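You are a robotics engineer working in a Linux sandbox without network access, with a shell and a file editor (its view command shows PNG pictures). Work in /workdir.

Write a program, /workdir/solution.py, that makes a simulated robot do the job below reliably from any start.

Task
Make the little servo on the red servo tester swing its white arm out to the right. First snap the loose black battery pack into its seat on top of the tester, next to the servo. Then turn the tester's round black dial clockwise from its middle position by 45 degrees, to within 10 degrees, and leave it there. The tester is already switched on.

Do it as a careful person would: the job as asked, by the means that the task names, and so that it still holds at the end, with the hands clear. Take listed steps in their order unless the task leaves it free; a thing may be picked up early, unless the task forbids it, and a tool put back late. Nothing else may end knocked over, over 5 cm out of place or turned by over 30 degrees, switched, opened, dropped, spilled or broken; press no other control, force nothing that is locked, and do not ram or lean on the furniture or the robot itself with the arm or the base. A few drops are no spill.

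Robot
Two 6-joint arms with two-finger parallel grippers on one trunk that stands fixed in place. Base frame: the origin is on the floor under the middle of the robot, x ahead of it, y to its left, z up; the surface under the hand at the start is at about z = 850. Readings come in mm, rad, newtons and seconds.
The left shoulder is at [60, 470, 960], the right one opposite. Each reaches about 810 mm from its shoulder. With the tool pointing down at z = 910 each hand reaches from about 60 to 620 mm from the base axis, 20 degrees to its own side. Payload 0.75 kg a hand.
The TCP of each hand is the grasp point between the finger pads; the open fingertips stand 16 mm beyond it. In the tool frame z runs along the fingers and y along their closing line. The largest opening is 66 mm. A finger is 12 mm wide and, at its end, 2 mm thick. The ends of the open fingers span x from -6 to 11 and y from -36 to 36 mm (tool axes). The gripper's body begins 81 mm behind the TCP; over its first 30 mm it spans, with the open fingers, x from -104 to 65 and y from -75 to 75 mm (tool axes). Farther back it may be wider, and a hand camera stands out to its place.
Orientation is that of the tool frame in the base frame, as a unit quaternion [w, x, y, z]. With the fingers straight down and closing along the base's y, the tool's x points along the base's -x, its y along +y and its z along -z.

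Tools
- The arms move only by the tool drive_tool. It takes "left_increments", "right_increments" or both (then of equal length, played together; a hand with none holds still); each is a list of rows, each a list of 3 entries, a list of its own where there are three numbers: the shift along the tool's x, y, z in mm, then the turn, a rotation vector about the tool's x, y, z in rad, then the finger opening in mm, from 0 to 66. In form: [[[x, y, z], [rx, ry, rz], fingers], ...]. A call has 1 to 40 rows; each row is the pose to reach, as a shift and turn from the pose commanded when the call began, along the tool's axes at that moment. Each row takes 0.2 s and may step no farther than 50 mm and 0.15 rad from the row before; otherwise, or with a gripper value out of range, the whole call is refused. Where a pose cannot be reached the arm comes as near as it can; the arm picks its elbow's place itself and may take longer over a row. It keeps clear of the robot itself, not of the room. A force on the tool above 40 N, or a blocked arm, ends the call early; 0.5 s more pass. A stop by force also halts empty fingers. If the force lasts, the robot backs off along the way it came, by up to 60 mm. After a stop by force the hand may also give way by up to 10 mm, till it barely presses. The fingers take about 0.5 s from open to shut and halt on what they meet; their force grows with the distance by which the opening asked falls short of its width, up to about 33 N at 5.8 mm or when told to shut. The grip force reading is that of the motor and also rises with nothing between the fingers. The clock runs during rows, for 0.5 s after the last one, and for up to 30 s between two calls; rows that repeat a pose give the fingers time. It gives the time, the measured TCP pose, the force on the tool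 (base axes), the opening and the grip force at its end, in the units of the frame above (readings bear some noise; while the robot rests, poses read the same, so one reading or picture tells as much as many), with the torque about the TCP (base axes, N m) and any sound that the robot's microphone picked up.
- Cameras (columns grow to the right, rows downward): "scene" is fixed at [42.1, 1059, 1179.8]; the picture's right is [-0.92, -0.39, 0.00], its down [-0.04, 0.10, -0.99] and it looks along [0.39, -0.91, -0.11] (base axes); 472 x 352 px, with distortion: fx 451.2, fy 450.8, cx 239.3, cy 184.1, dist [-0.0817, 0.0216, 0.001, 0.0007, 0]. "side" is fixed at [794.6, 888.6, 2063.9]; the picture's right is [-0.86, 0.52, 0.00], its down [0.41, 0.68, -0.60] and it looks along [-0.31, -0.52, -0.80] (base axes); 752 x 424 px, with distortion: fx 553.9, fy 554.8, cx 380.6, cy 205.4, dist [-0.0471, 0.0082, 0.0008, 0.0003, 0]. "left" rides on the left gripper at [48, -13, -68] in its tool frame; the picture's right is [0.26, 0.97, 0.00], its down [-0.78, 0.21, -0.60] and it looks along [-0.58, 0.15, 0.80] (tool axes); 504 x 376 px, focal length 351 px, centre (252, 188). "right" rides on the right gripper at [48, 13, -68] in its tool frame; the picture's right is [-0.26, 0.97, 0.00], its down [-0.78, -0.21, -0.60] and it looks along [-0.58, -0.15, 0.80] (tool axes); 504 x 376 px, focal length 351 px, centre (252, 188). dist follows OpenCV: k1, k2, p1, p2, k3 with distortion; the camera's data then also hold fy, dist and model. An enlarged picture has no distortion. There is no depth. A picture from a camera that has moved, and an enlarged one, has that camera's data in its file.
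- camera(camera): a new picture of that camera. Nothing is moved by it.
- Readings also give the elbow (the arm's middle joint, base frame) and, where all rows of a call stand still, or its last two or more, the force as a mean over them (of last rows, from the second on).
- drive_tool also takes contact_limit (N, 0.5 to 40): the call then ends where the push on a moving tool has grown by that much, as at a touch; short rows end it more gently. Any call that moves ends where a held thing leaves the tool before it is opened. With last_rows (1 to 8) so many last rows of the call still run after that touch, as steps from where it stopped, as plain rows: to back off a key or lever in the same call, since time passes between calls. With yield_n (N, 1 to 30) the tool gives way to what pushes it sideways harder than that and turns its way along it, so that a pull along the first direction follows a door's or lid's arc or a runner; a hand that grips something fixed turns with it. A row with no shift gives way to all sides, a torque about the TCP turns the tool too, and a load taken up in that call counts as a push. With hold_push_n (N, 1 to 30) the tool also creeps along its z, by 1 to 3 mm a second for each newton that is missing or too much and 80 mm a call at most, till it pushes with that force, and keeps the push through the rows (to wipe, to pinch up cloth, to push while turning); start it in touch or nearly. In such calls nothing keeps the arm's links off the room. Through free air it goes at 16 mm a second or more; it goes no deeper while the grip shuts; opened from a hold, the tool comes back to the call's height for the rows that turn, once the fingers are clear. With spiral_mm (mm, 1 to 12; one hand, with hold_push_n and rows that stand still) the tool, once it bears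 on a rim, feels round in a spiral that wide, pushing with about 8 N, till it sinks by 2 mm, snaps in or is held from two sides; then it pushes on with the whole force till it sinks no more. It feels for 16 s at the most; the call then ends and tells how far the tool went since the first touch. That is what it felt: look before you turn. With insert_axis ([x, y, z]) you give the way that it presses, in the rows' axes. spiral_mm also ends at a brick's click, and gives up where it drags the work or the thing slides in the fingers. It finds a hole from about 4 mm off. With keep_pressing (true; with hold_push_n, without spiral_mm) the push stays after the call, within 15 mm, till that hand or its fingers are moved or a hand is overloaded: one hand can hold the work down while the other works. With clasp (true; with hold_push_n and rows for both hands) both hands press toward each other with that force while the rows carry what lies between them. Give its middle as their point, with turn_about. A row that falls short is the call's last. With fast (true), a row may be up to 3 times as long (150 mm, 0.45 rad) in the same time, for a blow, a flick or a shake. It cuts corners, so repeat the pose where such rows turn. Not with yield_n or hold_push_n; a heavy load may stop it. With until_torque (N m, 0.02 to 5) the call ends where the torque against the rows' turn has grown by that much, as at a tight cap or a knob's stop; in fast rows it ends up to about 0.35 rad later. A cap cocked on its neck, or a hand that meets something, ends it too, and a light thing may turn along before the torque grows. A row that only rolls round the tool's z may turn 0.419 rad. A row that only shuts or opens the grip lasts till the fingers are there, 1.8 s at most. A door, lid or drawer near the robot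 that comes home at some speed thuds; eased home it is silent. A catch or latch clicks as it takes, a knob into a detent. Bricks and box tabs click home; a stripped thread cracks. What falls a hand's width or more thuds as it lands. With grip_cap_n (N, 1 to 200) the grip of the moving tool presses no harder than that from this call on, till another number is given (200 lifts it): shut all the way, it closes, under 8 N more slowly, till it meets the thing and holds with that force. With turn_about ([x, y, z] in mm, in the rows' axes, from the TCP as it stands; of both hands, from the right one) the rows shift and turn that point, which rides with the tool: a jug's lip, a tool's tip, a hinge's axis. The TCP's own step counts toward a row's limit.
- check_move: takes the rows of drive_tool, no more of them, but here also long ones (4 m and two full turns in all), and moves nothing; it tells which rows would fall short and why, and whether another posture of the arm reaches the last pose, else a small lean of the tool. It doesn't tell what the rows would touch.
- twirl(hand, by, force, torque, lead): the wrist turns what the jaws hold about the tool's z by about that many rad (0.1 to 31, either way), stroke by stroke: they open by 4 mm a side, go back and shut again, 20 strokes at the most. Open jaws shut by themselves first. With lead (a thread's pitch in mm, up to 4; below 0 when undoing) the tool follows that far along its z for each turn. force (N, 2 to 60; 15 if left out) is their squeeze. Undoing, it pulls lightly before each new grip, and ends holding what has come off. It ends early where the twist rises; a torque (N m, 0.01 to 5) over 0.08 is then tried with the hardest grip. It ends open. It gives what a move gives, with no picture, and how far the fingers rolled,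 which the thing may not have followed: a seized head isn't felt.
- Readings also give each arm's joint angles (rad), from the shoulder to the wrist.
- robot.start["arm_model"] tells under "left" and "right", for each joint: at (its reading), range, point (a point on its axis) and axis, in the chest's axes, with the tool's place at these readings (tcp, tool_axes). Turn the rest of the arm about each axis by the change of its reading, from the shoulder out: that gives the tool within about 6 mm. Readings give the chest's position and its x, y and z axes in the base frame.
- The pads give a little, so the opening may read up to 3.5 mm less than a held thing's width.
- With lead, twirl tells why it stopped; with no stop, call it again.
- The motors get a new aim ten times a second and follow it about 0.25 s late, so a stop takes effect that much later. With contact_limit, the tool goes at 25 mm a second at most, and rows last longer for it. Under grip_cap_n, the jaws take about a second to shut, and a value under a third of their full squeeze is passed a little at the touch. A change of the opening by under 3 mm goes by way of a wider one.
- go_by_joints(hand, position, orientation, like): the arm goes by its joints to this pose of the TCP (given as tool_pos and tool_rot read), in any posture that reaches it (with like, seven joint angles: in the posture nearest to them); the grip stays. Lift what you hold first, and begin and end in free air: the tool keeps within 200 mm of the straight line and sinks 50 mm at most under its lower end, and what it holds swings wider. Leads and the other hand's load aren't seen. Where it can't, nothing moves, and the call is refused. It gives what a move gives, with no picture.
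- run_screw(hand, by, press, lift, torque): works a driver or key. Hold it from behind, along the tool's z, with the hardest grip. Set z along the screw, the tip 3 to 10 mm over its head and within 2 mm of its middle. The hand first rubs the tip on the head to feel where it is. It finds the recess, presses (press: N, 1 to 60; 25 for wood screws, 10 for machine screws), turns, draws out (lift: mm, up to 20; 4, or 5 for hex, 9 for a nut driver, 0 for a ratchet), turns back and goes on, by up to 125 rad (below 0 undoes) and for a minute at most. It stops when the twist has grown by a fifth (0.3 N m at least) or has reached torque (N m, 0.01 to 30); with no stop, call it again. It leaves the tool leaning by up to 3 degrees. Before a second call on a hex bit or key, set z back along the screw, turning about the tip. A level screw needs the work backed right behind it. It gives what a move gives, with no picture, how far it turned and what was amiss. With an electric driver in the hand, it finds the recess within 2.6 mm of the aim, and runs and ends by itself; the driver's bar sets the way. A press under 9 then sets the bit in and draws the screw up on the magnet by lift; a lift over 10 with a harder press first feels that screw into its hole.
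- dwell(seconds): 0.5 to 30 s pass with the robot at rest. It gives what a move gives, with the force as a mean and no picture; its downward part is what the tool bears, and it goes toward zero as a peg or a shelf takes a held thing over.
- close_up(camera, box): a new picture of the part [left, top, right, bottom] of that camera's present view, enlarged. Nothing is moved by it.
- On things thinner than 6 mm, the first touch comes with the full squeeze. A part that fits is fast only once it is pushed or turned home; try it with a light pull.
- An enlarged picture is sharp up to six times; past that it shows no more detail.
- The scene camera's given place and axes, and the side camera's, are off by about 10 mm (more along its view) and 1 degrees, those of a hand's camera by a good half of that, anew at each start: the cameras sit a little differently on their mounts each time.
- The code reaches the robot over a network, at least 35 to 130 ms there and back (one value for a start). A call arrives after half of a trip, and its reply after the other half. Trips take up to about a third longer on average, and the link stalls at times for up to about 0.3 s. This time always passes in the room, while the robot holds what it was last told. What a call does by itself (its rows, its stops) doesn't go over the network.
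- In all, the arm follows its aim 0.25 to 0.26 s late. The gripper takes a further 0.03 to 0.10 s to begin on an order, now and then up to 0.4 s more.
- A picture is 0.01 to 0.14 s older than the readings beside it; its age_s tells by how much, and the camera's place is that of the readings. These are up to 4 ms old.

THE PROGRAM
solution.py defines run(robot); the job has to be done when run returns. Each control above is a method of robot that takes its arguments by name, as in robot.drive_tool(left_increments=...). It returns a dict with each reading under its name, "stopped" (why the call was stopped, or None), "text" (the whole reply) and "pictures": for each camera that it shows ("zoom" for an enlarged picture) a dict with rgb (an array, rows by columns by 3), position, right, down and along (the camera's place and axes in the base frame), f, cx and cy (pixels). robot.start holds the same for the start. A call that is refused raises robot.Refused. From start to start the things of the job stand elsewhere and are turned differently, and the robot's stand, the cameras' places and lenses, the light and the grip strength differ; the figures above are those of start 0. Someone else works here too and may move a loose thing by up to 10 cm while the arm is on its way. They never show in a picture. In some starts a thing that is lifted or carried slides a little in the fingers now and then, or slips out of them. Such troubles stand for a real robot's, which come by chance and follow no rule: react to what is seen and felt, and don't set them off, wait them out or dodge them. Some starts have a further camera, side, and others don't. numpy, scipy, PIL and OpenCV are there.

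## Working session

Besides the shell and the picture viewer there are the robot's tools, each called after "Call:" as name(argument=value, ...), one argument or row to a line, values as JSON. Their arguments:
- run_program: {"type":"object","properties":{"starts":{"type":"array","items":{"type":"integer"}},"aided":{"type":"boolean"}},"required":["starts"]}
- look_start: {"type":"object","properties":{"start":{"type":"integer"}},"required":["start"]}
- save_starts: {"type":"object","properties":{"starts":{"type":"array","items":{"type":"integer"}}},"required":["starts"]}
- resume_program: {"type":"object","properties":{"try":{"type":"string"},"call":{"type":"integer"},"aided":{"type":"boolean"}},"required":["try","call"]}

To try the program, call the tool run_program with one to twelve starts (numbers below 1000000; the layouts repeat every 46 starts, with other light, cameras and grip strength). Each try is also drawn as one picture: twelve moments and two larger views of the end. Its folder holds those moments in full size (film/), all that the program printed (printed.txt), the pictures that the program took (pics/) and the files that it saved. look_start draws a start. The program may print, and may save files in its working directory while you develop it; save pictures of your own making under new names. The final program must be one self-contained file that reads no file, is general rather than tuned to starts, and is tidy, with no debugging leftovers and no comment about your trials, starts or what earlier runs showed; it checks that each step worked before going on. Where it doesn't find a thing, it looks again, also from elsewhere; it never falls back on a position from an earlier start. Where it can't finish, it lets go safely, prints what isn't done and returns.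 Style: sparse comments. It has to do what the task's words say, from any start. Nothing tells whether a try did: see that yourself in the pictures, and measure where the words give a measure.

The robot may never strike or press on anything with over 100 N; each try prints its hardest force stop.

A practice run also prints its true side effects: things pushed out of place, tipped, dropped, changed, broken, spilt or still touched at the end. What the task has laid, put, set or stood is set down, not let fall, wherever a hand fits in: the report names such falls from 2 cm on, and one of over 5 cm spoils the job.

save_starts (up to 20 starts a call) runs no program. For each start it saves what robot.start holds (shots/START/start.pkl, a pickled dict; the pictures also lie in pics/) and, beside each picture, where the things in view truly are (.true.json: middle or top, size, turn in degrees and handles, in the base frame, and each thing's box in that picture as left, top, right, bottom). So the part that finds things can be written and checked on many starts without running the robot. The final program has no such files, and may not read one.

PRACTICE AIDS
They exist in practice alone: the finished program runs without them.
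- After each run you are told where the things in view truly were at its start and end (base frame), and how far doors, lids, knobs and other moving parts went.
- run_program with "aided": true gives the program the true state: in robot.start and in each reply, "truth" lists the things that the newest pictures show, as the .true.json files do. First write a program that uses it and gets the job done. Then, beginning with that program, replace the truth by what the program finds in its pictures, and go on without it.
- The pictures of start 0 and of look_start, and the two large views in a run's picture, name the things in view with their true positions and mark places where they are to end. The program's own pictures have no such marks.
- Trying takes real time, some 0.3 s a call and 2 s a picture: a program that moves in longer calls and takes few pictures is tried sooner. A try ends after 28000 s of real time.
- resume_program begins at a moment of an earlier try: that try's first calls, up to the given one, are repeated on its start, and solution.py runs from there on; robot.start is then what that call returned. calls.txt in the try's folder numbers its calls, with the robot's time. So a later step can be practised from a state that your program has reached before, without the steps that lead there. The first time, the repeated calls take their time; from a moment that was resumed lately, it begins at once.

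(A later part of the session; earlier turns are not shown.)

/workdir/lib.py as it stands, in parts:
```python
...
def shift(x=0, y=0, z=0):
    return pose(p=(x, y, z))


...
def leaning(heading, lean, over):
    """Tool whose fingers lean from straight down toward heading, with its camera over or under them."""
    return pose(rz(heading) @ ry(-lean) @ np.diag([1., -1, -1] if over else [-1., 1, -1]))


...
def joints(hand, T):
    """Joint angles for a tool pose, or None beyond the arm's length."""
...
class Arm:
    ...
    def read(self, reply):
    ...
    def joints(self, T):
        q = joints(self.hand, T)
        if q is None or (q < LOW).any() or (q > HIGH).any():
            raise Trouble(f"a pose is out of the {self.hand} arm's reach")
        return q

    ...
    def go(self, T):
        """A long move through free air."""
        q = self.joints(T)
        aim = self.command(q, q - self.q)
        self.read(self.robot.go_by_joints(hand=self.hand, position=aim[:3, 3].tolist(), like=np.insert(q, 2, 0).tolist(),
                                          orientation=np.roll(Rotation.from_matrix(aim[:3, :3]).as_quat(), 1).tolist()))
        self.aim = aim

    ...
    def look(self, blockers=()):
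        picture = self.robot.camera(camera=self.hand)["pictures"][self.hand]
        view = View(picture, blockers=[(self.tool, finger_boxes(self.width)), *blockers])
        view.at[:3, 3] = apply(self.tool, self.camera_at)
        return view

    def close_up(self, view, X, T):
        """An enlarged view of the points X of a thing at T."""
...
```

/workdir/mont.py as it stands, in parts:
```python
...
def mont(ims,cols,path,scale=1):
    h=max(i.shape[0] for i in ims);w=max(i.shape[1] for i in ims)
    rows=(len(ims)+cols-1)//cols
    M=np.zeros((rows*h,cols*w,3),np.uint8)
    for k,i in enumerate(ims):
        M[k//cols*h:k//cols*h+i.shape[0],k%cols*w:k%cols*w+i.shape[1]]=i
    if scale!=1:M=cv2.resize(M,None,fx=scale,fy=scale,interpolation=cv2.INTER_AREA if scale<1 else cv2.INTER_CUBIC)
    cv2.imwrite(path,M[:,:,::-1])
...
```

```bash
cd /workdir; cat src/p3_arm.py; cat dbg.py; cat exp.py; cat mont.py
```

```text
# ---------------------------------------------------------------- the arms

class Arm:
    """One arm. Friction leaves each joint short of its aim by a lag that depends on the way it last moved."""

    LEAST_STEP = np.array([.0006, .0007, .001, .002, .002, .005])

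    def __init__(self, robot, hand):
        self.robot, self.hand = robot, hand
        self.lag = np.array([[.003, .043, .015, .005, .004, .007], [-.003, .006, -.001, -.006, -.003, -.007]])
        self.camera_at = CAMERA_AT[hand]
        self.opening = OPEN
        self.read(robot.start)
        self.aim = self.tool

    def read(self, reply):
        h = self.hand
        self.reply = reply
        self.tool = pose(Rotation.from_quat(np.roll(reply[h + "_tool_rot"], -1)).as_matrix(), reply[h + "_tool_pos"])
        self.width, self.force = reply[h + "_width"], np.array(reply[h + "_contact_force"])
        self.q = joints(h, self.tool)
        if self.q is None:
            self.q = np.delete(reply[h + "_joint angles"], 2)

    def joints(self, T):
        q = joints(self.hand, T)
        if q is None or (q < LOW).any() or (q > HIGH).any():
            raise Trouble(f"a pose is out of the {self.hand} arm's reach")
        return q

    def command(self, q, way):
        lag = np.where(way > 0, self.lag[1], np.where(way < 0, self.lag[0], self.lag.mean(0)))
        return forward(self.hand, np.clip(q - lag, LOW + [0, 0, .2, 0, 0, 0], HIGH))

    def drive(self, aims, **options):
        """Sends commanded poses as rows; tells why the arm stopped early, if it did."""
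        path, last = [], self.aim
        for aim in aims:
            far, turn = apart(last, aim)
            n = int(max(far / 45, turn / .13)) + 1
            path += [between(last, aim, (k + 1) / n) for k in range(n)]
            last = aim
        for k in range(0, len(path), 40):
            steps = [inv(self.aim) @ aim for aim in path[k:k + 40]]
            rows = [[D[:3, 3].tolist(), rotvec(D).tolist(), self.opening] for D in steps]
            before = self.q
            self.read(self.robot.drive_tool(**{self.hand + "_increments": rows}, **options))
            if self.reply["stopped"]:
                self.aim = self.command(self.q, np.zeros(6))
                return self.reply["stopped"]
            self.aim = path[k:k + 40][-1]
        return None

    def go(self, T):
        """A long move through free air."""
        q = self.joints(T)
        aim = self.command(q, q - self.q)
        self.read(self.robot.go_by_joints(hand=self.hand, position=aim[:3, 3].tolist(), like=np.insert(q, 2, 0).tolist(),
                                          orientation=np.roll(Rotation.from_matrix(aim[:3, :3]).as_quat(), 1).tolist()))
        self.aim = aim

    def follow(self, poses, **options):
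        qs = [self.q] + [self.joints(T) for T in poses]
        return self.drive([self.command(b, b - a) for a, b in zip(qs, qs[1:])], **options)

    def line(self, goal, step=15., **options):
        far, turn = apart(self.tool, goal)
        n = int(max(far, turn * 150) / step) + 1
        return self.follow([between(self.tool, goal, k / n) for k in [.1] + list(range(1, n + 1))], **options)

    def settle(self, goal, tolerance, tries=6, point=(0, 0, 0)):
        """Small corrections until a point of the tool lies where the goal has it."""
        for _ in range(tries):
            miss = norm(apply(self.tool, point) - apply(goal, point))
            if miss < tolerance and apart(self.tool, goal)[1] < .015 * max(tolerance, 1):
                break
            want, before = self.joints(goal), self.q
            way = np.sign(want - before) * (abs(want - before) > self.LEAST_STEP)
            held = joints(self.hand, self.aim)
            aim = self.command(want, way)
            self.drive([aim])
            lag = self.q - joints(self.hand, aim)
            for j in np.flatnonzero(way):
                side = int(way[j] > 0)
                self.lag[side, j] += .5 * (lag[j] - self.lag[side, j])
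            dbg('   settle', round(miss, 1), (1000 * (want - before)).round(), (1000 * (want - self.q)).round())
        return norm(apply(self.tool, point) - apply(goal, point))

    def grip(self, opening, **options):
        self.opening = float(opening)
        self.drive([self.aim] * 3, **options)

    def look(self, blockers=()):
        picture = self.robot.camera(camera=self.hand)["pictures"][self.hand]
        view = View(picture, blockers=[(self.tool, finger_boxes(self.width)), *blockers])
        view.at[:3, 3] = apply(self.tool, self.camera_at)
        return view

    def close_up(self, view, X, T):
        """An enlarged view of the points X of a thing at T."""
        uv = np.clip(view.project(X, T).reshape(-1, 2), 0, view.size)
        size = view.size * np.clip(((uv.max(0) - uv.min(0) + 12) / view.size).max(), 1 / 6, 1)
        corner = np.clip((uv.max(0) + uv.min(0) - size) / 2, 0, view.size - size)
        reply = self.robot.close_up(camera=self.hand, box=[int(v) for v in np.r_[corner, corner + size]])
        return View(reply["pictures"]["zoom"], view.at, view.blockers)


import pickle as _pk, re as _re
np.set_printoptions(suppress=True, linewidth=170, precision=2)
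_LOG = []
_OUT = []
def dbg(*a):
    _OUT.append(' '.join(str(x) for x in a))
def show(T):
    return f"{T[:3,3].round(1)} r{degrees(rotvec(T)).round(1)}"
class Spy:
    def __init__(s, robot):
        s.r = robot; s.start = robot.start; s.Refused = robot.Refused; _LOG.append(('start', {}, robot.start))
    def __getattr__(s, name):
        def call(**k):
            r = getattr(s.r, name)(**k)
            _LOG.append((name, k, r))
            extra = [l for l in r['text'].split('\n') if not _re.match(r'(left|right)[_ ]|chest|time_s|taken|[\d.]+ times', l)]
            if extra or r['stopped']: dbg(f'  #{len(_LOG)-1}', name, r['stopped'], extra)
            return r
        return call
def dump():
    _pk.dump(_LOG, open('log.pkl', 'wb')); open('dbg.txt', 'w').write('\n'.join(_OUT) + '\n')
def truth(robot,name):
    t=[t for t in robot.start['truth'] if t['name']==name][0]
    return pose(rz(radians(t['yaw'])),[t['centre'][0],t['centre'][1],880])
def run(robot):
    try: main(Spy(robot))
    except Exception:
        import traceback; dbg(traceback.format_exc())
    dump()
def see_tester(a,T,blockers=(),wide=False):
    v=a.look(blockers)
    if wide: T=max((fit_edges(TESTER,[v],T@shift(x,y,0),(20,14,9,6,4,2,2)) for x in(-8,8) for y in(-8,8)),key=lambda o:o[2])[0]
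    T,q,n=fit_edges(TESTER,[v],T,(9,6,4,2,2));dbg('tester',len(_LOG)-1,show(T),round(q,2),n)
    return T,v
def main(robot):
    R,L=Arm(robot,'right'),Arm(robot,'left');T=truth(robot,'servo tester');B=truth(robot,'battery pack')
    # gripper pictures
    R.go(shift(380,-300,1100)@leaning(.5,.6,False))
    L.go(shift(400,130,1240)@leaning(radians(-30),radians(45),True))
    G=shift(390,110,960)@leaning(radians(58),radians(85),False)
    for roll in (0,-pi/2,pi/2):
        R.go(shift(0,0,50*abs(roll)/1.57)@G@pose(rz(roll)));v=L.look();L.close_up(v,np.array([[x,y,z] for x in(-105,70) for y in (-75,75) for z in(-150,20)]),R.tool)
    R.go(shift(380,-200,1100)@leaning(.5,.6,False))
    L.go(shift(300,450,1150)@leaning(0,0,False))
    a=R;lean=radians(30);grasp=shift(0,0,-9)@leaning(pi,lean,True)
    a.go(shift(0,0,80)@B@grasp);v=a.look();o,sc=fingers_offset([(v,a.tool)]);a.camera_at=a.camera_at-o;dbg(o,sc)
    v=a.look();B,q=search_label(v,B,30,radians([-10,0,10]),(-15,0,15));dbg('pack',show(B),q)
    a.line(B@shift(0,0,35)@grasp);a.settle(B@shift(0,0,35)@grasp,1.5)
    v=a.look();B,q=search_label(v,B,8,[0],[0]);dbg('pack',show(B),q)
    a.line(B@grasp,step=8);a.settle(B@grasp,1.5)
    v=a.look();B,q=search_label(v,B,8,[0],[0]);dbg('pack',show(inv(a.tool@inv(grasp))@B),q)
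    a.grip(0);dbg('width',a.width,a.reply['right_grasp_force'])
    v=a.look();B,q=search_label(v,B,8,[0],[0]);dbg('held',show(inv(a.tool@inv(grasp))@B),q)
    a.line(shift(0,0,120)@a.tool)
    v=a.look();B,q=search_label(v,a.tool@inv(grasp),8,[0],[0]);dbg('held',show(inv(a.tool@inv(grasp))@B),q);held=inv(a.tool)@B
    # underside, seen by the scene and left cameras
    a.go(shift(420,-100,1080)@leaning(radians(50),radians(100),False))
    eye=apply(a.tool@held,[0,0,-30]);n=(a.tool@held)[:3,2];dbg('n',n,eye)
    L.go(shift(390,130,1150)@leaning(radians(-80),radians(10),False));v=L.look();L.close_up(v,np.array([[x,y,z] for x in(-50,50) for y in (-50,50) for z in(-60,20)]),a.tool@held)
    L.go(shift(300,450,1150)@leaning(0,0,False))
    over=lambda z:T@shift(*SEAT)@shift(0,0,30+z)@inv(held)
    a.go(over(110));T,v=see_tester(a,T,[(a.tool@held,[PACK_BOX])],True)
    for z in (60,30,12):
        a.line(over(z));a.settle(over(z),1);T,v=see_tester(a,T,[(a.tool@held,[PACK_BOX])])
        B,q=search_label(v,a.tool@held,8,[0],[0]);held=inv(a.tool)@B;dbg('rel',show(inv(T@shift(38,26,30))@B),q,'held',show(inv(a.tool@inv(grasp))@B))
    dbg('CALL',len(_LOG)-1)
    a.settle(over(8),.7,10);dbg('rel',show(inv(over(0)@held)@a.tool@held))
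    for z in (5,2,-1,-5,-10,-15,-22,-30):
        a.follow([over(z)]);dbg(z,'rel',show(inv(over(0)@held)@a.tool@held),a.force)
        T2,v=see_tester(a,T,[(a.tool@held,[PACK_BOX])]);B,q=search_label(v,a.tool@held,8,[0],[0]);dbg('    seen',show(inv(T2@shift(38,26,30))@B),round(q,2))
    a.line(a.tool);a.grip(60);a.line(shift(0,0,80)@a.tool)
    T2,v=see_tester(a,T,[(T@shift(38,26,30),[PACK_BOX])]);B,q=search_label(v,T2@shift(38,26,30),8,[0],[0]);dbg('    seen',show(inv(T2@shift(38,26,30))@B),round(q,2))
import pickle,numpy as np,cv2,sys
def mont(ims,cols,path,scale=1):
    h=max(i.shape[0] for i in ims);w=max(i.shape[1] for i in ims)
    rows=(len(ims)+cols-1)//cols
    M=np.zeros((rows*h,cols*w,3),np.uint8)
    for k,i in enumerate(ims):
        M[k//cols*h:k//cols*h+i.shape[0],k%cols*w:k%cols*w+i.shape[1]]=i
    if scale!=1:M=cv2.resize(M,None,fx=scale,fy=scale,interpolation=cv2.INTER_AREA if scale<1 else cv2.INTER_CUBIC)
    cv2.imwrite(path,M[:,:,::-1])
if __name__=='__main__':
    for nm,rg in (('a',range(1,7)),('b',range(7,13))):
        ims=[]
        for i in rg:
            s=pickle.load(open(f'shots/{i}/start.pkl','rb'))
            for c in ('left','right'):
                im=s['pictures'][c]['rgb'].copy();cv2.putText(im,f'{i}{c}',(5,20),0,.6,(255,255,0),2);ims.append(im)
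        mont(ims,4,f'v/{nm}.png')
```

View /workdir/start0/pics/000_side.png

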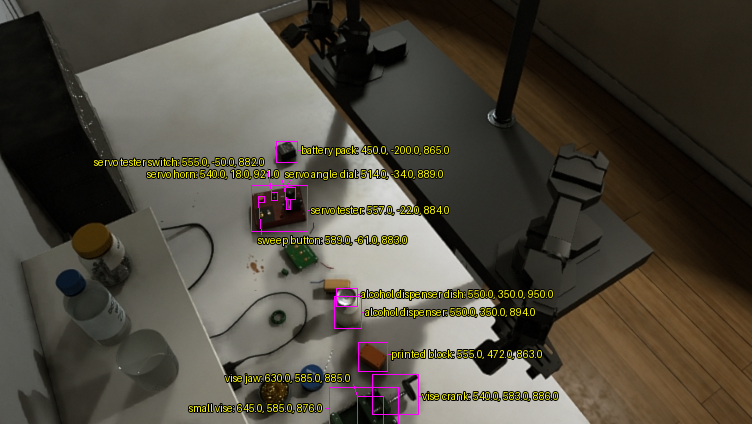

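```bash
cd /workdir; ls runs runs/* v; cat tab.py; python tab.py 2>&1 | head -50
```

```text
runs:
003_start5
004_start24
005_start24

runs/003_start5:
calls.txt
film
film.png
log.pkl
pics
printed.txt
solution.py

runs/004_start24:
calls.txt
film
film.png
log.pkl
pics
printed.txt
solution.py

runs/005_start24:
calls.txt
film
film.png
log.pkl
pics
printed.txt
solution.py

v:
a.png
b.png
import pickle,json,numpy as np,glob
for i in range(36):
    s=pickle.load(open(f'shots/{i}/start.pkl','rb'))
    T={}
    for f in glob.glob(f'shots/{i}/pics/*.true.json'):
        for t in json.load(open(f))['things']: T[t['name']]=t
    te=T.get('servo tester');b=T.get('battery pack',{})
    if te is None: print(i,'no tester',list(T));continue
    a=np.radians(te['yaw']);R=np.array([[np.cos(a),np.sin(a),0],[-np.sin(a),np.cos(a),0],[0,0,1]])
    def rel(n,k):
        return (R@(np.array(T[n][k])-te['centre'])).round() if n in T else None
    print(i,len(s['pictures']),'T',te['centre'],te['size'],te['yaw'],'B',b.get('centre'),b.get('size'),b.get('yaw'),'d',rel('servo angle dial','pivot'),'h',rel('servo horn','pivot'),'sw',rel('sweep button','centre'))
    print('    L',s['left_tool_pos'],'R',s['right_tool_pos'],s['chest position'],s['arm_model']['right']['point'][1], s['chest axes'][0])
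0 4 T [557.0, -22.0, 884.0] [136.0, 110.0, 69.0] -17.0 B [450.0, -200.0, 865.0] [44.0, 48.0, 30.0] -90.0 d [-38. -24.  -4.] h [-28.  26.  35.] sw [ 42. -28.  -1.]
    L [356.7, 680.6, 1056.0] R [296.8, -193.7, 1137.2] [-0.2, -0.0, 960.1] [60.0, -470.0, 0.0] [1.0, 0.0, 0.0]
1 4 T [704.0, 179.0, 884.0] [136.0, 110.0, 69.0] -43.0 B [500.0, 50.0, 865.0] [44.0, 48.0, 30.0] -90.0 d [-38. -24.  -4.] h None sw None
    L [316.5, 273.5, 1147.9] R [288.9, -23.2, 1068.5] [0.1, -0.1, 960.1] [60.0, -470.0, 0.0] [1.0, 0.0, 0.0]
2 4 T [634.0, 147.0, 884.0] [136.0, 110.0, 69.0] -139.0 B [450.0, 0.0, 865.0] [44.0, 48.0, 30.0] -90.0 d [-38. -24.  -4.] h [-28.  26.  35.] sw [ 42. -28.  -1.]
    L [304.2, 182.2, 1108.6] R [280.0, -74.8, 1069.7] [0.0, -0.0, 959.9] [60.0, -470.0, 0.0] [1.0, -0.0002, 0.0]
3 4 T [485.0, -88.0, 884.0] [136.0, 110.0, 69.0] 161.0 B [450.0, -250.0, 865.0] [44.0, 48.0, 30.0] -90.0 d [-38. -24.  -4.] h [-28.  26.  35.] sw [ 42. -28.  -1.]
    L [289.6, 23.5, 1069.0] R [276.4, -221.6, 1153.2] [-0.1, 0.1, 959.9] [60.0, -470.0, 0.0] [1.0, -0.0002, 0.0]
4 4 T [683.0, 114.0, 884.0] [136.0, 110.0, 69.0] -83.0 B [450.0, -100.0, 865.0] [44.0, 48.0, 30.0] -90.0 d [-38. -24.  -4.] h None sw [ 42. -28.  -1.]
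    L [234.4, 674.0, 1111.7] R [284.3, -56.5, 1069.4] [0.1, -0.0, 960.0] [60.0, -470.0, 0.0] [1.0, 0.0, 0.0]
5 4 T [512.0, -30.0, 884.0] [136.0, 110.0, 69.0] -20.0 B [450.0, -200.0, 865.0] [44.0, 48.0, 30.0] -90.0 d [-38. -24.  -4.] h [-28.  26.  35.] sw [ 42. -28.  -1.]
    L [278.0, 82.5, 1070.1] R [311.6, -169.4, 1116.7] [0.1, -0.1, 960.1] [60.0, -470.0, 0.0] [1.0, -0.0002, 0.0]
6 4 T [542.0, 4.0, 884.0] [136.0, 110.0, 69.0] -76.0 B [500.0, -150.0, 865.0] [44.0, 48.0, 30.0] -90.0 d [-38. -24.  -4.] h [-27.  26.  35.] sw [ 41. -28.  -1.]
    L [265.6, 117.0, 1070.4] R [307.6, -175.5, 1127.2] [0.1, -0.0, 960.0] [60.0, -470.0, 0.0] [1.0, 0.0, 0.0]
7 4 T [561.0, 7.0, 884.0] [136.0, 110.0, 69.0] -116.0 B [450.0, -150.0, 865.0] [44.0, 48.0, 30.0] -90.0 d [-38. -24.  -4.] h [-28.  26.  35.] sw None
    L [335.9, 707.9, 1055.3] R [307.0, -177.0, 1070.9] [0.1, 0.2, 960.1] [60.0, -470.0, 0.0] [1.0, 0.0, 0.0]
8 4 T [589.0, -73.0, 884.0] [136.0, 110.0, 69.0] 4.0 B [450.0, -250.0, 865.0] [44.0, 48.0, 30.0] -90.0 d [-38. -24.  -4.] h [-28.  26.  35.] sw [ 42. -28.  -1.]
    L [287.6, 38.0, 1068.3] R [407.2, -335.0, 1070.2] [-0.2, -0.1, 960.1] [60.0, -470.0, 0.0] [1.0, -0.0002, 0.0]
9 4 T [600.0, 101.0, 884.0] [136.0, 110.0, 69.0] -14.0 B [450.0, -100.0, 865.0] [44.0, 48.0, 30.0] -90.0 d [-38. -24.  -4.] h [-28.  26.  35.] sw [ 42. -29.  -1.]
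    L [313.8, 164.5, 1070.4] R [278.5, -80.7, 1069.6] [0.0, 0.1, 960.2] [60.0, -470.0, 0.0] [1.0, -0.0002, 0.0]
10 4 T [637.0, 134.0, 884.0] [136.0, 110.0, 69.0] 154.0 B [500.0, -50.0, 865.0] [44.0, 48.0, 30.0] -90.0 d [-38. -24.  -4.] h [-28.  26.  35.] sw [ 41. -28.  -1.]
    L [351.7, 227.1, 1070.0] R [281.9, -67.6, 1069.3] [0.1, 0.0, 960.0] [60.0, -470.0, 0.0] [1.0, -0.0002, 0.0]
11 4 T [639.0, 182.0, 884.0] [136.0, 110.0, 69.0] 174.0 B [450.0, 100.0, 865.0] [44.0, 48.0, 30.0] -90.0 d [-38. -24.  -4.] h [-28.  26.  35.] sw [ 42. -28.  -1.]
    L [324.3, 265.4, 1118.0] R [288.2, -33.3, 1068.6] [-0.0, -0.0, 960.2] [60.0, -470.0, 0.0] [1.0, -0.0002, 0.0]
12 4 T [633.0, -85.0, 884.0] [136.0, 110.0, 69.0] 40.0 B [450.0, -250.0, 865.0] [44.0, 48.0, 30.0] -90.0 d [-38. -24.  -4.] h [-28.  26.  35.] sw [ 42. -28.  -1.]
    L [287.6, 39.4, 1068.5] R [335.9, -249.3, 1071.8] [-0.1, 0.0, 959.9] [60.0, -470.0, 0.0] [1.0, 0.0, 0.0]
13 4 T [607.0, 149.0, 884.0] [136.0, 110.0, 69.0] 126.0 B [450.0, 0.0, 865.0] [44.0, 48.0, 30.0] -90.0 d [-38. -24.  -4.] h [-28.  26.  35.] sw [ 42. -28.  -1.]
    L [312.7, 167.4, 1120.6] R [277.1, -85.3, 1111.5] [0.2, -0.2, 960.1] [60.0, -470.0, 0.0] [1.0, -0.0002, 0.0]
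14 4 T [636.0, -94.0, 884.0] [136.0, 110.0, 69.0] -106.0 B [450.0, -250.0, 865.0] [44.0, 48.0, 30.0] -90.0 d [-38. -23.  -4.] h [-28.  26.  35.] sw [ 42. -29.  -1.]
    L [278.1, 83.8, 1069.6] R [309.5, -172.1, 1070.0] [0.0, 0.2, 959.9] [60.0, -470.0, 0.0] [1.0, 0.0, 0.0]
15 4 T [627.0, -69.0, 884.0] [136.0, 110.0, 69.0] 67.0 B [450.0, -250.0, 865.0] [44.0, 48.0, 30.0] -90.0 d [-38. -24.  -4.] h [-28.  26.  35.] sw [ 42. -28.  -1.]
    L [289.1, 27.0, 1069.3] R [416.5, -321.9, 1070.9] [-0.1, 0.2, 960.0] [60.0, -470.0, 0.0] [1.0, -0.0002, 0.0]
16 4 T [532.0, 6.0, 884.0] [136.0, 110.0, 69.0] 122.0 B [450.0, -150.0, 865.0] [44.0, 48.0, 30.0] -90.0 d [-38. -23.  -4.] h [-29.  26.  35.] sw [ 41. -28.  -1.]
    L [275.7, 92.2, 1069.5] R [354.7, -222.2, 1070.8] [-0.0, -0.0, 960.0] [60.0, -470.0, 0.0] [1.0, -0.0002, 0.0]
17 4 T [651.0, 163.0, 884.0] [136.0, 110.0, 69.0] -8.0 B [450.0, 0.0, 865.0] [44.0, 48.0, 30.0] -90.0 d [-38. -25.  -4.] h [-28.  25.  35.] sw [ 42. -27.  -1.]
    L [338.3, 246.7, 1070.7] R [281.2, -70.4, 1069.4] [0.1, 0.0, 959.9] [60.0, -470.0, 0.0] [1.0, -0.0002, 0.0]
18 4 T [544.0, -58.0, 884.0] [136.0, 110.0, 69.0] 174.0 B [500.0, -200.0, 865.0] [44.0, 48.0, 30.0] -90.0 d [-38. -24.  -4.] h [-28.  26.  35.] sw [ 42. -28.  -1.]
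    L [280.1, 76.8, 1092.2] R [330.1, -256.9, 1071.1] [-0.2, 0.1, 959.9] [60.0, -470.0, 0.0] [1.0, 0.0, 0.0]
19 4 T [559.0, -78.0, 884.0] [136.0, 110.0, 69.0] -89.0 B [450.0, -200.0, 865.0] [44.0, 48.0, 30.0] -90.0 d [-37. -24.  -4.] h [-29.  26.  35.] sw [ 43. -28.  -1.]
    L [288.1, 36.5, 1069.3] R [338.6, -246.8, 1099.0] [-0.1, -0.2, 959.9] [60.0, -470.0, 0.0] [1.0, 0.0, 0.0]
20 4 T [616.0, -81.0, 884.0] [136.0, 110.0, 69.0] 135.0 B [450.0, -150.0, 865.0] [44.0, 48.0, 30.0] -90.0 d [-38. -24.  -4.] h [-28.  26.  35.] sw [ 42. -28.  -1.]
    L [280.0, 77.8, 1097.5] R [292.9, -199.3, 1109.9] [-0.0, 0.1, 960.0] [60.0, -470.0, 0.0] [1.0, 0.0, 0.0]
21 4 T [595.0, -9.0, 884.0] [136.0, 110.0, 69.0] -47.0 B [450.0, -200.0, 865.0] [44.0, 48.0, 30.0] -90.0 d [-38. -23.  -4.] h [-28.  26.  35.] sw [ 42. -28.  -1.]
    L [268.1, 111.9, 1070.3] R [319.1, -153.0, 1070.3] [-0.1, -0.1, 960.2] [60.0, -470.0, 0.0] [1.0, 0.0, 0.0]
22 4 T [603.0, 77.0, 884.0] [136.0, 110.0, 69.0] -84.0 B [450.0, -100.0, 865.0] [44.0, 48.0, 30.0] -90.0 d [-38. -24.  -4.] h [-27.  26.  35.] sw [ 42. -28.  -1.]
    L [263.5, 122.4, 1106.1] R [275.7, -90.5, 1069.5] [0.1, -0.1, 960.1] [60.0, -470.0, 0.0] [1.0, -0.0002, 0.0]
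23 4 T [581.0, 57.0, 884.0] [136.0, 110.0, 69.0] 153.0 B [450.0, 0.0, 865.0] [44.0, 48.0, 30.0] -90.0 d [-38. -24.  -4.] h [-28.  26.  35.] sw [ 42. -28.  -1.]
    L [259.9, 130.4, 1103.6] R [281.1, -71.3, 1070.0] [-0.1, -0.1, 960.0] [60.0, -470.0, 0.0] [1.0, -0.0002, 0.0]
24 4 T [474.0, -40.0, 884.0] [136.0, 110.0, 69.0] -161.0 B [450.0, -200.0, 865.0] [44.0, 48.0, 30.0] -90.0 d [-38. -24.  -4.] h [-28.  26.  35.] sw [ 42. -28.  -1.]
    L [283.5, 62.6, 1068.7] R [312.0, -167.9, 1092.0] [-0.1, -0.1, 960.1] [60.0, -470.0, 0.0] [1.0, 0.0, 0.0]
```

```bash
cd /workdir; cat src/p1_geom.py src/p2_vis.py src/p3_arm.py dbg.py > lib.py; cat > /tmp/a.py <<'E'
import sys; sys.path.insert(0,'/workdir')
from lib import *
print(joints('left',shift(250,140,1000)@leaning(radians(-55),radians(50),False)))
for h in (0,90,180,-90): print(joints('right',shift(350,-120,980)@leaning(radians(h+5),0,False)))
print(joints('right',shift(330,-90,1080)@leaning(radians(95),radians(80),True)))
print(joints('right',shift(330,-90,1080)@leaning(radians(100),radians(85),True)))
E
python /tmp/a.py
```

```text
[ 1.11 -0.33  2.36 -0.45  0.26  0.53]
[0.88 0.35 1.37 0.   1.43 0.79]
[ 0.88  0.35  1.37 -0.    1.43 -0.78]
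[ 0.88  0.35  1.37 -0.    1.43 -2.35]
[0.88 0.35 1.37 0.   1.43 2.36]
[0.57 0.06 2.01 1.64 1.07 1.1 ]
[0.54 0.13 1.98 1.69 1.21 1.03]
```

```bash
cd /workdir; python - <<'E'
s=open('exp.py').read()
a=s.index("    # gripper pictures"); b=s.index("    a=R;lean")
s=s[:a]+'''    # gripper pictures
    R.go(shift(350,-200,1050)@leaning(0,0,False))
    L.go(shift(250,140,1000)@leaning(radians(-55),radians(50),False))
    for h in (20,110,-70):
        R.go(shift(350,-130,970)@leaning(radians(h),0,False));v=L.look();L.close_up(v,np.array([[x,y,z] for x in(-105,70) for y in (-75,75) for z in(-200,20)]),R.tool)
    R.go(shift(380,-200,1100)@leaning(.5,.6,False))
'''+s[b:]
a=s.index("    # underside"); b=s.index("    over=lambda")
s=s[:a]+'''    a.go(shift(330,-90,1080)@leaning(radians(100),radians(85),True))
    v=L.look();L.close_up(v,np.array([[x,y,z] for x in(-40,40) for y in (-40,40) for z in(-50,10)]),a.tool@held)
    L.go(shift(300,450,1150)@leaning(0,0,False))
'''+s[b:]
open('exp.py','w').write(s)
E
cat lib.py exp.py > solution.py
```

```text
(no output)
```

Call:
run_program(
  starts=[24],
  aided=true,
)

```text
start 24: the program ran to its end; ended at 65 s after 74 calls; force stops 0; side effects: none; picture: runs/006_start24/film.png
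truly, at the start (base frame, mm): servo tester middle [474.0, -40.0, 884.0], turned -161.0 degrees; servo angle dial middle [502.0, -5.0, 889.0], turned to -0.0 degrees (shut -90.0, open 90.0); sweep button middle [425.0, -27.0, 883.0], slid to -0.0 (shut 0.0, open 3.0); servo tester switch middle [459.0, -16.0, 882.0], turned to 12.0 degrees (shut -12.0, open 12.0); battery pack middle [450.0, -200.0, 865.0], turned -90.0 degrees; servo horn middle [511.0, -63.0, 921.0], turned to -0.0 degrees (shut -92.0, open 92.0); jumper wire middle [506.0, 78.0, 852.0], turned 50.0 degrees; jumper wire middle [528.0, 202.0, 852.0], turned -55.0 degrees; practice board middle [570.0, 140.0, 858.0], turned -86.0 degrees; flux brush middle [538.0, 275.0, 866.0], turned -32.0 degrees; jumper wire middle [569.0, 229.0, 852.0], turned -15.0 degrees; alcohol dispenser dish middle [550.0, 350.0, 950.0], slid to -0.0 (shut 0.0, open 7.0); three-way terminal block middle [628.0, 165.0, 857.0], turned -62.0 degrees; alcohol dispenser middle [550.0, 350.0, 894.0], turned -90.0 degrees
truly, at the end (base frame, mm): servo tester middle [475.0, -44.0, 884.0], turned -160.0 degrees; servo angle dial middle [503.0, -8.0, 889.0], turned to 0.0 degrees (shut -90.0, open 90.0); servo horn middle [513.0, -66.0, 921.0], turned to 0.0 degrees (shut -92.0, open 92.0); sweep button middle [426.0, -32.0, 883.0], slid to -0.0 (shut 0.0, open 3.0); servo tester switch middle [460.0, -20.0, 882.0], turned to 12.0 degrees (shut -12.0, open 12.0); jumper wire middle [506.0, 78.0, 852.0], turned 50.0 degrees; practice board middle [570.0, 140.0, 858.0], turned -86.0 degrees; battery pack middle [373.0, -326.0, 865.0], turned -159.0 degrees; jumper wire middle [528.0, 202.0, 852.0], turned -55.0 degrees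; three-way terminal block middle [628.0, 165.0, 857.0], turned -62.0 degrees; jumper wire middle [569.0, 229.0, 852.0], turned -15.0 degrees; alcohol dispenser dish middle [550.0, 350.0, 950.0], slid to -0.0 (shut 0.0, open 7.0); flux brush middle [538.0, 275.0, 866.0], turned -32.0 degrees; alcohol dispenser middle [550.0, 350.0, 894.0], turned -90.0 degrees; vise crank middle [540.0, 583.0, 886.0], turned to 0.0 degrees (shut 0.0, open 3960.0); printed block middle [555.0, 472.0, 863.0], turned -66.0 degrees
truly, parts that move: servo angle dial turns from -90 (shut) to 90 (open) degrees: -0 at the start, -0 to -0 on the way, 0 at the end; sweep button slides from 0 (shut) to 3 (open) mm: -0 at the start, -0 to -0 on the way, -0 at the end; servo tester switch turns from -12 (shut) to 12 (open) degrees: 12 at the start, 12 to 12 on the way, 12 at the end; servo horn turns from -92 (shut) to 92 (open) degrees: -0 at the start, -0 to -0 on the way, 0 at the end; alcohol dispenser dish slides from 0 (shut) to 7 (open) mm: -0 at the start, -0 to -0 on the way, -0 at the end; vise crank turns from 0 (shut) to 3960 (open) degrees: 0 at the start, 0 to 0 on the way, 0 at the end
```

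```bash
cd /workdir; cat runs/006_start24/dbg.txt | cut -c1-260; ls runs/006_start24/pics
```

```text
[ 6.65 -2.8  -9.5 ] 0.58991444
pack [ 450.  -200.7  876. ] r[  2.9  -4.9 -89.6] 0.9595185608874983
   settle 2.0 [-2.  6. -3.  4.  2. -3.] [ 4.  3.  3. -2. -6.  3.]
   settle 2.7 [ 4.  3.  3. -2. -6.  3.] [ 2.  2. -3.  1.  2.  1.]
pack [ 448.5 -199.2  876.8] r[  2.3  -4.6 -89.3] 0.9517897523021102
pack [-0.2 -1.5 -1. ] r[-1.2 -0.1 -0.1] 0.9688471883895199
width 47.6 33.6
held [ 0.2  0.6 -0.7] r[-1.1  0.1 -0.9] 0.9759739060798119
held [  0.9 -10.3  -6.8] r[ 3.1  2.8 -1.7] 0.1574052592549324
  #26 go_by_joints stopped (right hand): the held thing left the tool; the commanded pose is now the measured one ['stopped (right hand): the held thing left the tool; the commanded pose is now the measured one']
tester 31 [477.4 -35.1 881.6] r[   2.6   -1.  -160.3] 0.89 79
   settle 1.7 [  0.  -0.   7.  -9. -12.   5.] [-1. -1. -1.  3. -3. -5.]
tester 34 [474.  -33.6 882.7] r[   2.6   -0.4 -159.9] 0.79 53
rel [ 0.9  5.9 58.4] r[ 0.5 -0.2 -0.7] 0 held [ 4.  -6.4 -6.7] r[ 3.1  2.8 -1.7]
   settle 1.1 [ 0. -4.  4. -1. -1.  4.] [-1. -5.  4.  2. -2.  1.]
   settle 1.7 [-1. -5.  4.  2. -2.  1.] [-1.  0. -1. -6.  2.  1.]
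   settle 1.3 [-1.  0. -1. -6.  2.  1.] [ 0.  0.  8. -6. -2.  4.]
   settle 3.1 [ 0.  0.  8. -6. -2.  4.] [ 0.  0.  7. -1. -1.  7.]
   settle 3.3 [ 0.  0.  7. -1. -1.  7.] [ 0.  1.  4.  1. -2.  1.]
   settle 2.0 [ 0.  1.  4.  1. -2.  1.] [-0. -2. -1. -2. -2.  6.]
tester 42 [472.5 -33.1 883.3] r[   3.    -0.1 -159.7] 0.85 53
rel [ 4.4  8.9 27.7] r[ 0.4 -0.6  0. ] 0 held [ 9.3  1.5 -6.5] r[ 3.1  2.8 -1.7]
   settle 1.7 [-3. -0. -3.  7. -0.  0.] [-4.  0. -3.  4.  1. -0.]
   settle 1.8 [-4.  0. -3.  4.  1. -0.] [-3. -0. -1.  2.  1. -0.]
   settle 1.6 [-3. -0. -1.  2.  1. -0.] [ 1. -0. -4.  4.  4. -2.]
   settle 1.6 [ 1. -0. -4.  4.  4. -2.] [-3. -0. -5.  6.  3. -7.]
   settle 1.9 [-3. -0. -5.  6.  3. -7.] [-1.  0. -5.  1.  4. -2.]
   settle 1.7 [-1.  0. -5.  1.  4. -2.] [ 2.  1.  0. -5.  0.  5.]
tester 50 [471.5 -32.9 883. ] r[   3.     0.1 -159.6] 0.86 48
rel [-1.1  2.9 12.6] r[-0.  -0.1 -0.1] 0 held [ 9.3  3.5 -6.4] r[ 3.1  2.8 -1.7]
CALL 50
   settle 5.5 [  7.   7.   6. -10. -12.  14.] [ -3.   4.  -8.  10.   2. -13.]
   settle 1.7 [ -3.   4.  -8.  10.   2. -13.] [-1.  1. -2. -5.  1.  9.]
   settle 1.5 [-1.  1. -2. -5.  1.  9.] [-1.  1. -1. -2.  2.  3.]
   settle 0.8 [-1.  1. -1. -2.  2.  3.] [ 1.  1. -1. -3.  2.  3.]
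rel [-0.2  0.2  8.1] r[-0.1  0.   0.1]
5 rel [1.2 0.9 3.2] r[ 0.2 -0.   0.1] [-3.9 -4.3  2.4]
tester 56 [470.9 -32.5 883.8] r[   2.3    0.2 -159.7] 0.83 53
    seen [-2.   4.5  2.3] r[0.3 0.5 0.2] 0
2 rel [ 0.2 -1.   0.9] r[-0.3 -0.2 -0.1] [-11.1 -12.4   0.6]
tester 58 [470.9 -32.7 883.4] r[   2.3    0.4 -159.6] 0.83 50
    seen [ 0.9 -3.8  0.3] r[ 0.   0.2 -0.1] 0
-1 rel [ 0.6  0.2 -3.3] r[ 0.1 -0.   0. ] [2.6 3.5 4.9]
tester 60 [470.4 -32.2 883.3] r[   4.5   -2.2 -159.8] 0.87 47
    seen [ 0.4  0.3 -3.9] r[-1.6 -0.7  0.2] 0
-5 rel [ 0.  -0.2 -6.6] r[ 0.1 -0.3 -0.1] [-11.9 -12.6   1. ]
tester 62 [470.3 -32.3 883.3] r[   4.6   -2.  -159.8] 0.9 47
    seen [-3.3  2.6 -7.2] r[-1.6 -1.1  0.1] 0
-10 rel [ -0.2   0.1 -11.8] r[0.2 0.1 0.1] [ 1.8  4.1 10.1]
tester 64 [469.9 -31.8 883.1] r[   5.6   -3.  -159.8] 0.91 42
    seen [ -1.9   1.7 -12.3] r[-2.3 -1.3  0.4] 0
-15 rel [ -0.9  -0.1 -11.8] r[-0.2  0.3 -0.1] [ 2.7  3.7 12.7]
tester 66 [470.1 -31.9 883.2] r[   5.1   -2.6 -159.7] 0.95 39
    seen [ -2.3   0.1 -12.3] r[-2.3 -0.8  0. ] 0
-22 rel [ -2.3  -1.  -11.9] r[-0.5  0.9 -0.2] [ 0.2  0.3 14.9]
tester 68 [470.1 -31.9 883.2] r[   4.3   -1.7 -159.6] 0.79 34
    seen [ -2.6  -2.1 -12.3] r[-1.9  0.2 -0.2] 0
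-30 rel [ -4.6  -1.9 -12.3] r[-0.7  1.7  0.2] [-2.7  0.9 20. ]
tester 70 [470.1 -31.8 883.1] r[   4.2   -1.3 -159.6] 0.84 37
    seen [ -4.7  -3.  -12.4] r[-1.8  1.1  0.3] 0
tester 74 [474.2 -34.6 884.8] r[   5.4   -1.  -159.3] 0.24 74
    seen [ 1.6 -3.1 -7.4] r[ 7.8  5.7 -0.2] 0.14
000_left.json
000_left.png
000_right.json
000_right.png
000_scene.json
000_scene.png
000_side.json
000_side.png
004_left.json
004_left.png
005_zoom.json
005_zoom.png
008_left.json
008_left.png
009_zoom.json
009_zoom.png
011_left.json
011_left.png
012_zoom.json
012_zoom.png
016_right.json
016_right.png
017_right.json
017_right.png
022_right.json
022_right.png
024_right.json
024_right.png
027_right.json
027_right.png
029_right.json
029_right.png
031_left.json
031_left.png
032_zoom.json
032_zoom.png
036_right.json
036_right.png
040_right.json
040_right.png
049_right.json
049_right.png
058_right.json
058_right.png
065_right.json
065_right.png
067_right.json
067_right.png
069_right.json
069_right.png
071_right.json
071_right.png
073_right.json
073_right.png
076_right.json
076_right.png
078_right.json
078_right.png
080_right.json
080_right.png
085_right.json
085_right.png
```

View /workdir/runs/006_start24/film.png

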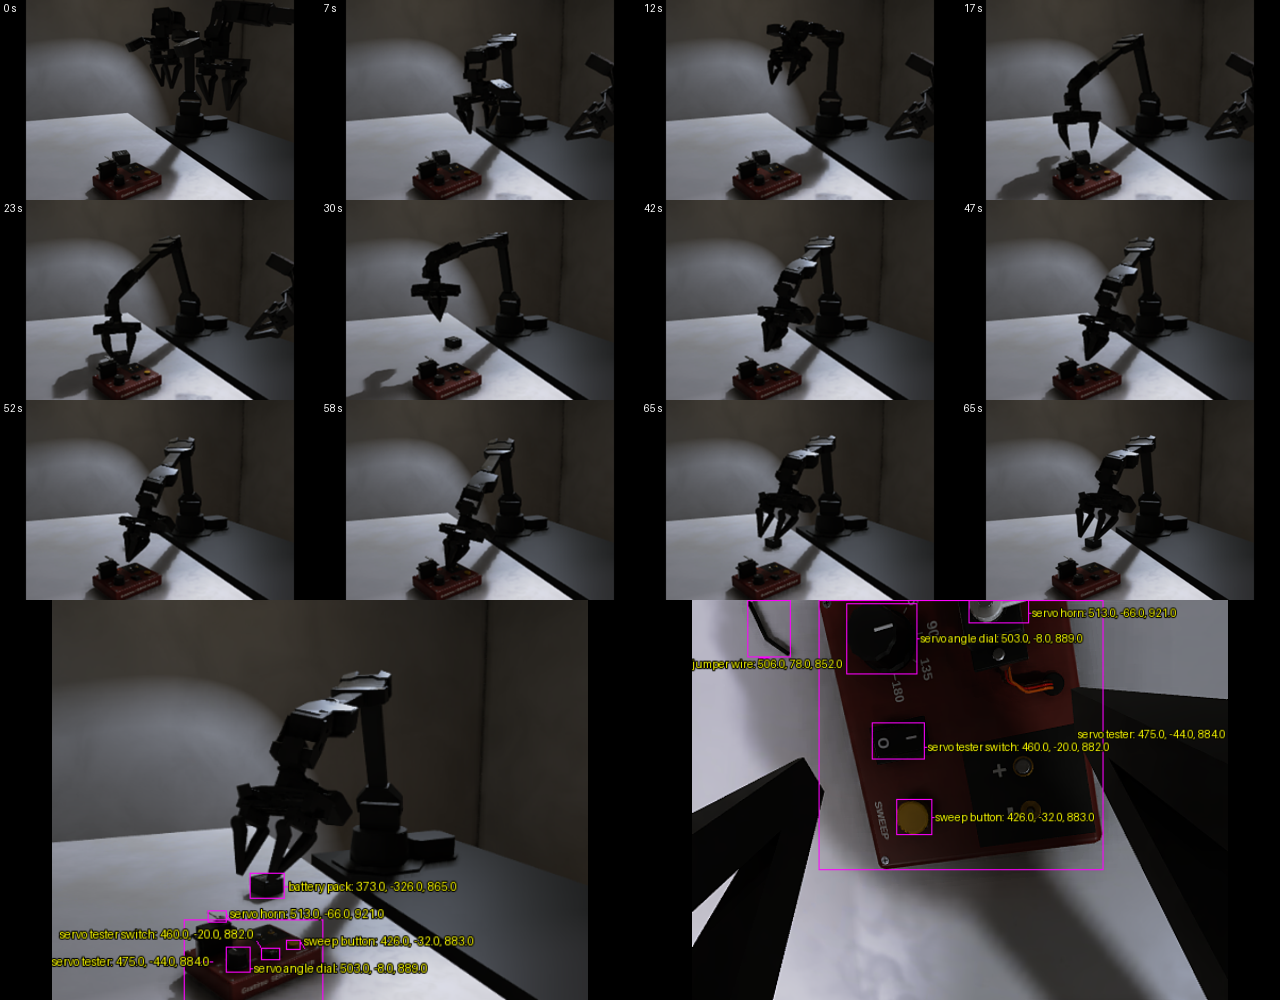

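```bash
cd /workdir; cat > pm.py <<'E'
import sys,cv2,glob
from mont import mont
d=sys.argv[1]; cols=int(sys.argv[2]); sc=float(sys.argv[3]); ims=[]
fs=[f for n in sys.argv[4:] for f in sorted(glob.glob(f'runs/{d}*/pics/{int(n):03d}_*.png'))] if len(sys.argv)>4 else sorted(glob.glob(f'runs/{d}*/pics/*.png'))
for f in fs:
    im=cv2.imread(f)[:,:,::-1].copy()
    im=(255*(im/255.)**.65).astype('uint8')
    cv2.putText(im,f.split('/')[-1][:-4],(5,20),0,.6,(255,255,0),2);ims.append(im)
mont(ims,cols,'v/a.png',sc)
E
python pm.py 006 3 1 4 5 9 12 22 24 27 29 32; cat runs/006_start24/calls.txt | cut -c1-200 | head -40
```

```text
1 1.0 s go_by_joints
2 3.4 s go_by_joints
3 4.4 s go_by_joints
4 4.5 s camera
5 4.6 s close_up
6 6.5 s go_by_joints
7 6.6 s camera
8 6.6 s close_up
9 9.7 s go_by_joints
10 9.8 s camera
11 9.8 s close_up
12 11.9 s go_by_joints
13 13.7 s go_by_joints
14 13.8 s camera
15 14.2 s camera
16 16.4 s drive_tool
17 17.3 s drive_tool
18 18.0 s drive_tool
19 18.1 s camera
20 20.6 s drive_tool
21 20.6 s camera
22 22.7 s drive_tool
23 22.8 s camera
24 26.1 s drive_tool
25 26.1 s camera
26 27.6 s go_by_joints
27 27.7 s camera
28 27.7 s close_up
29 30.3 s go_by_joints
30 34.2 s go_by_joints
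31 34.3 s camera
32 36.3 s drive_tool
33 37.0 s drive_tool
34 37.1 s camera
35 38.5 s drive_tool
36 39.2 s drive_tool
37 40.1 s drive_tool
38 40.9 s drive_tool
39 41.6 s drive_tool
40 42.4 s drive_tool
```

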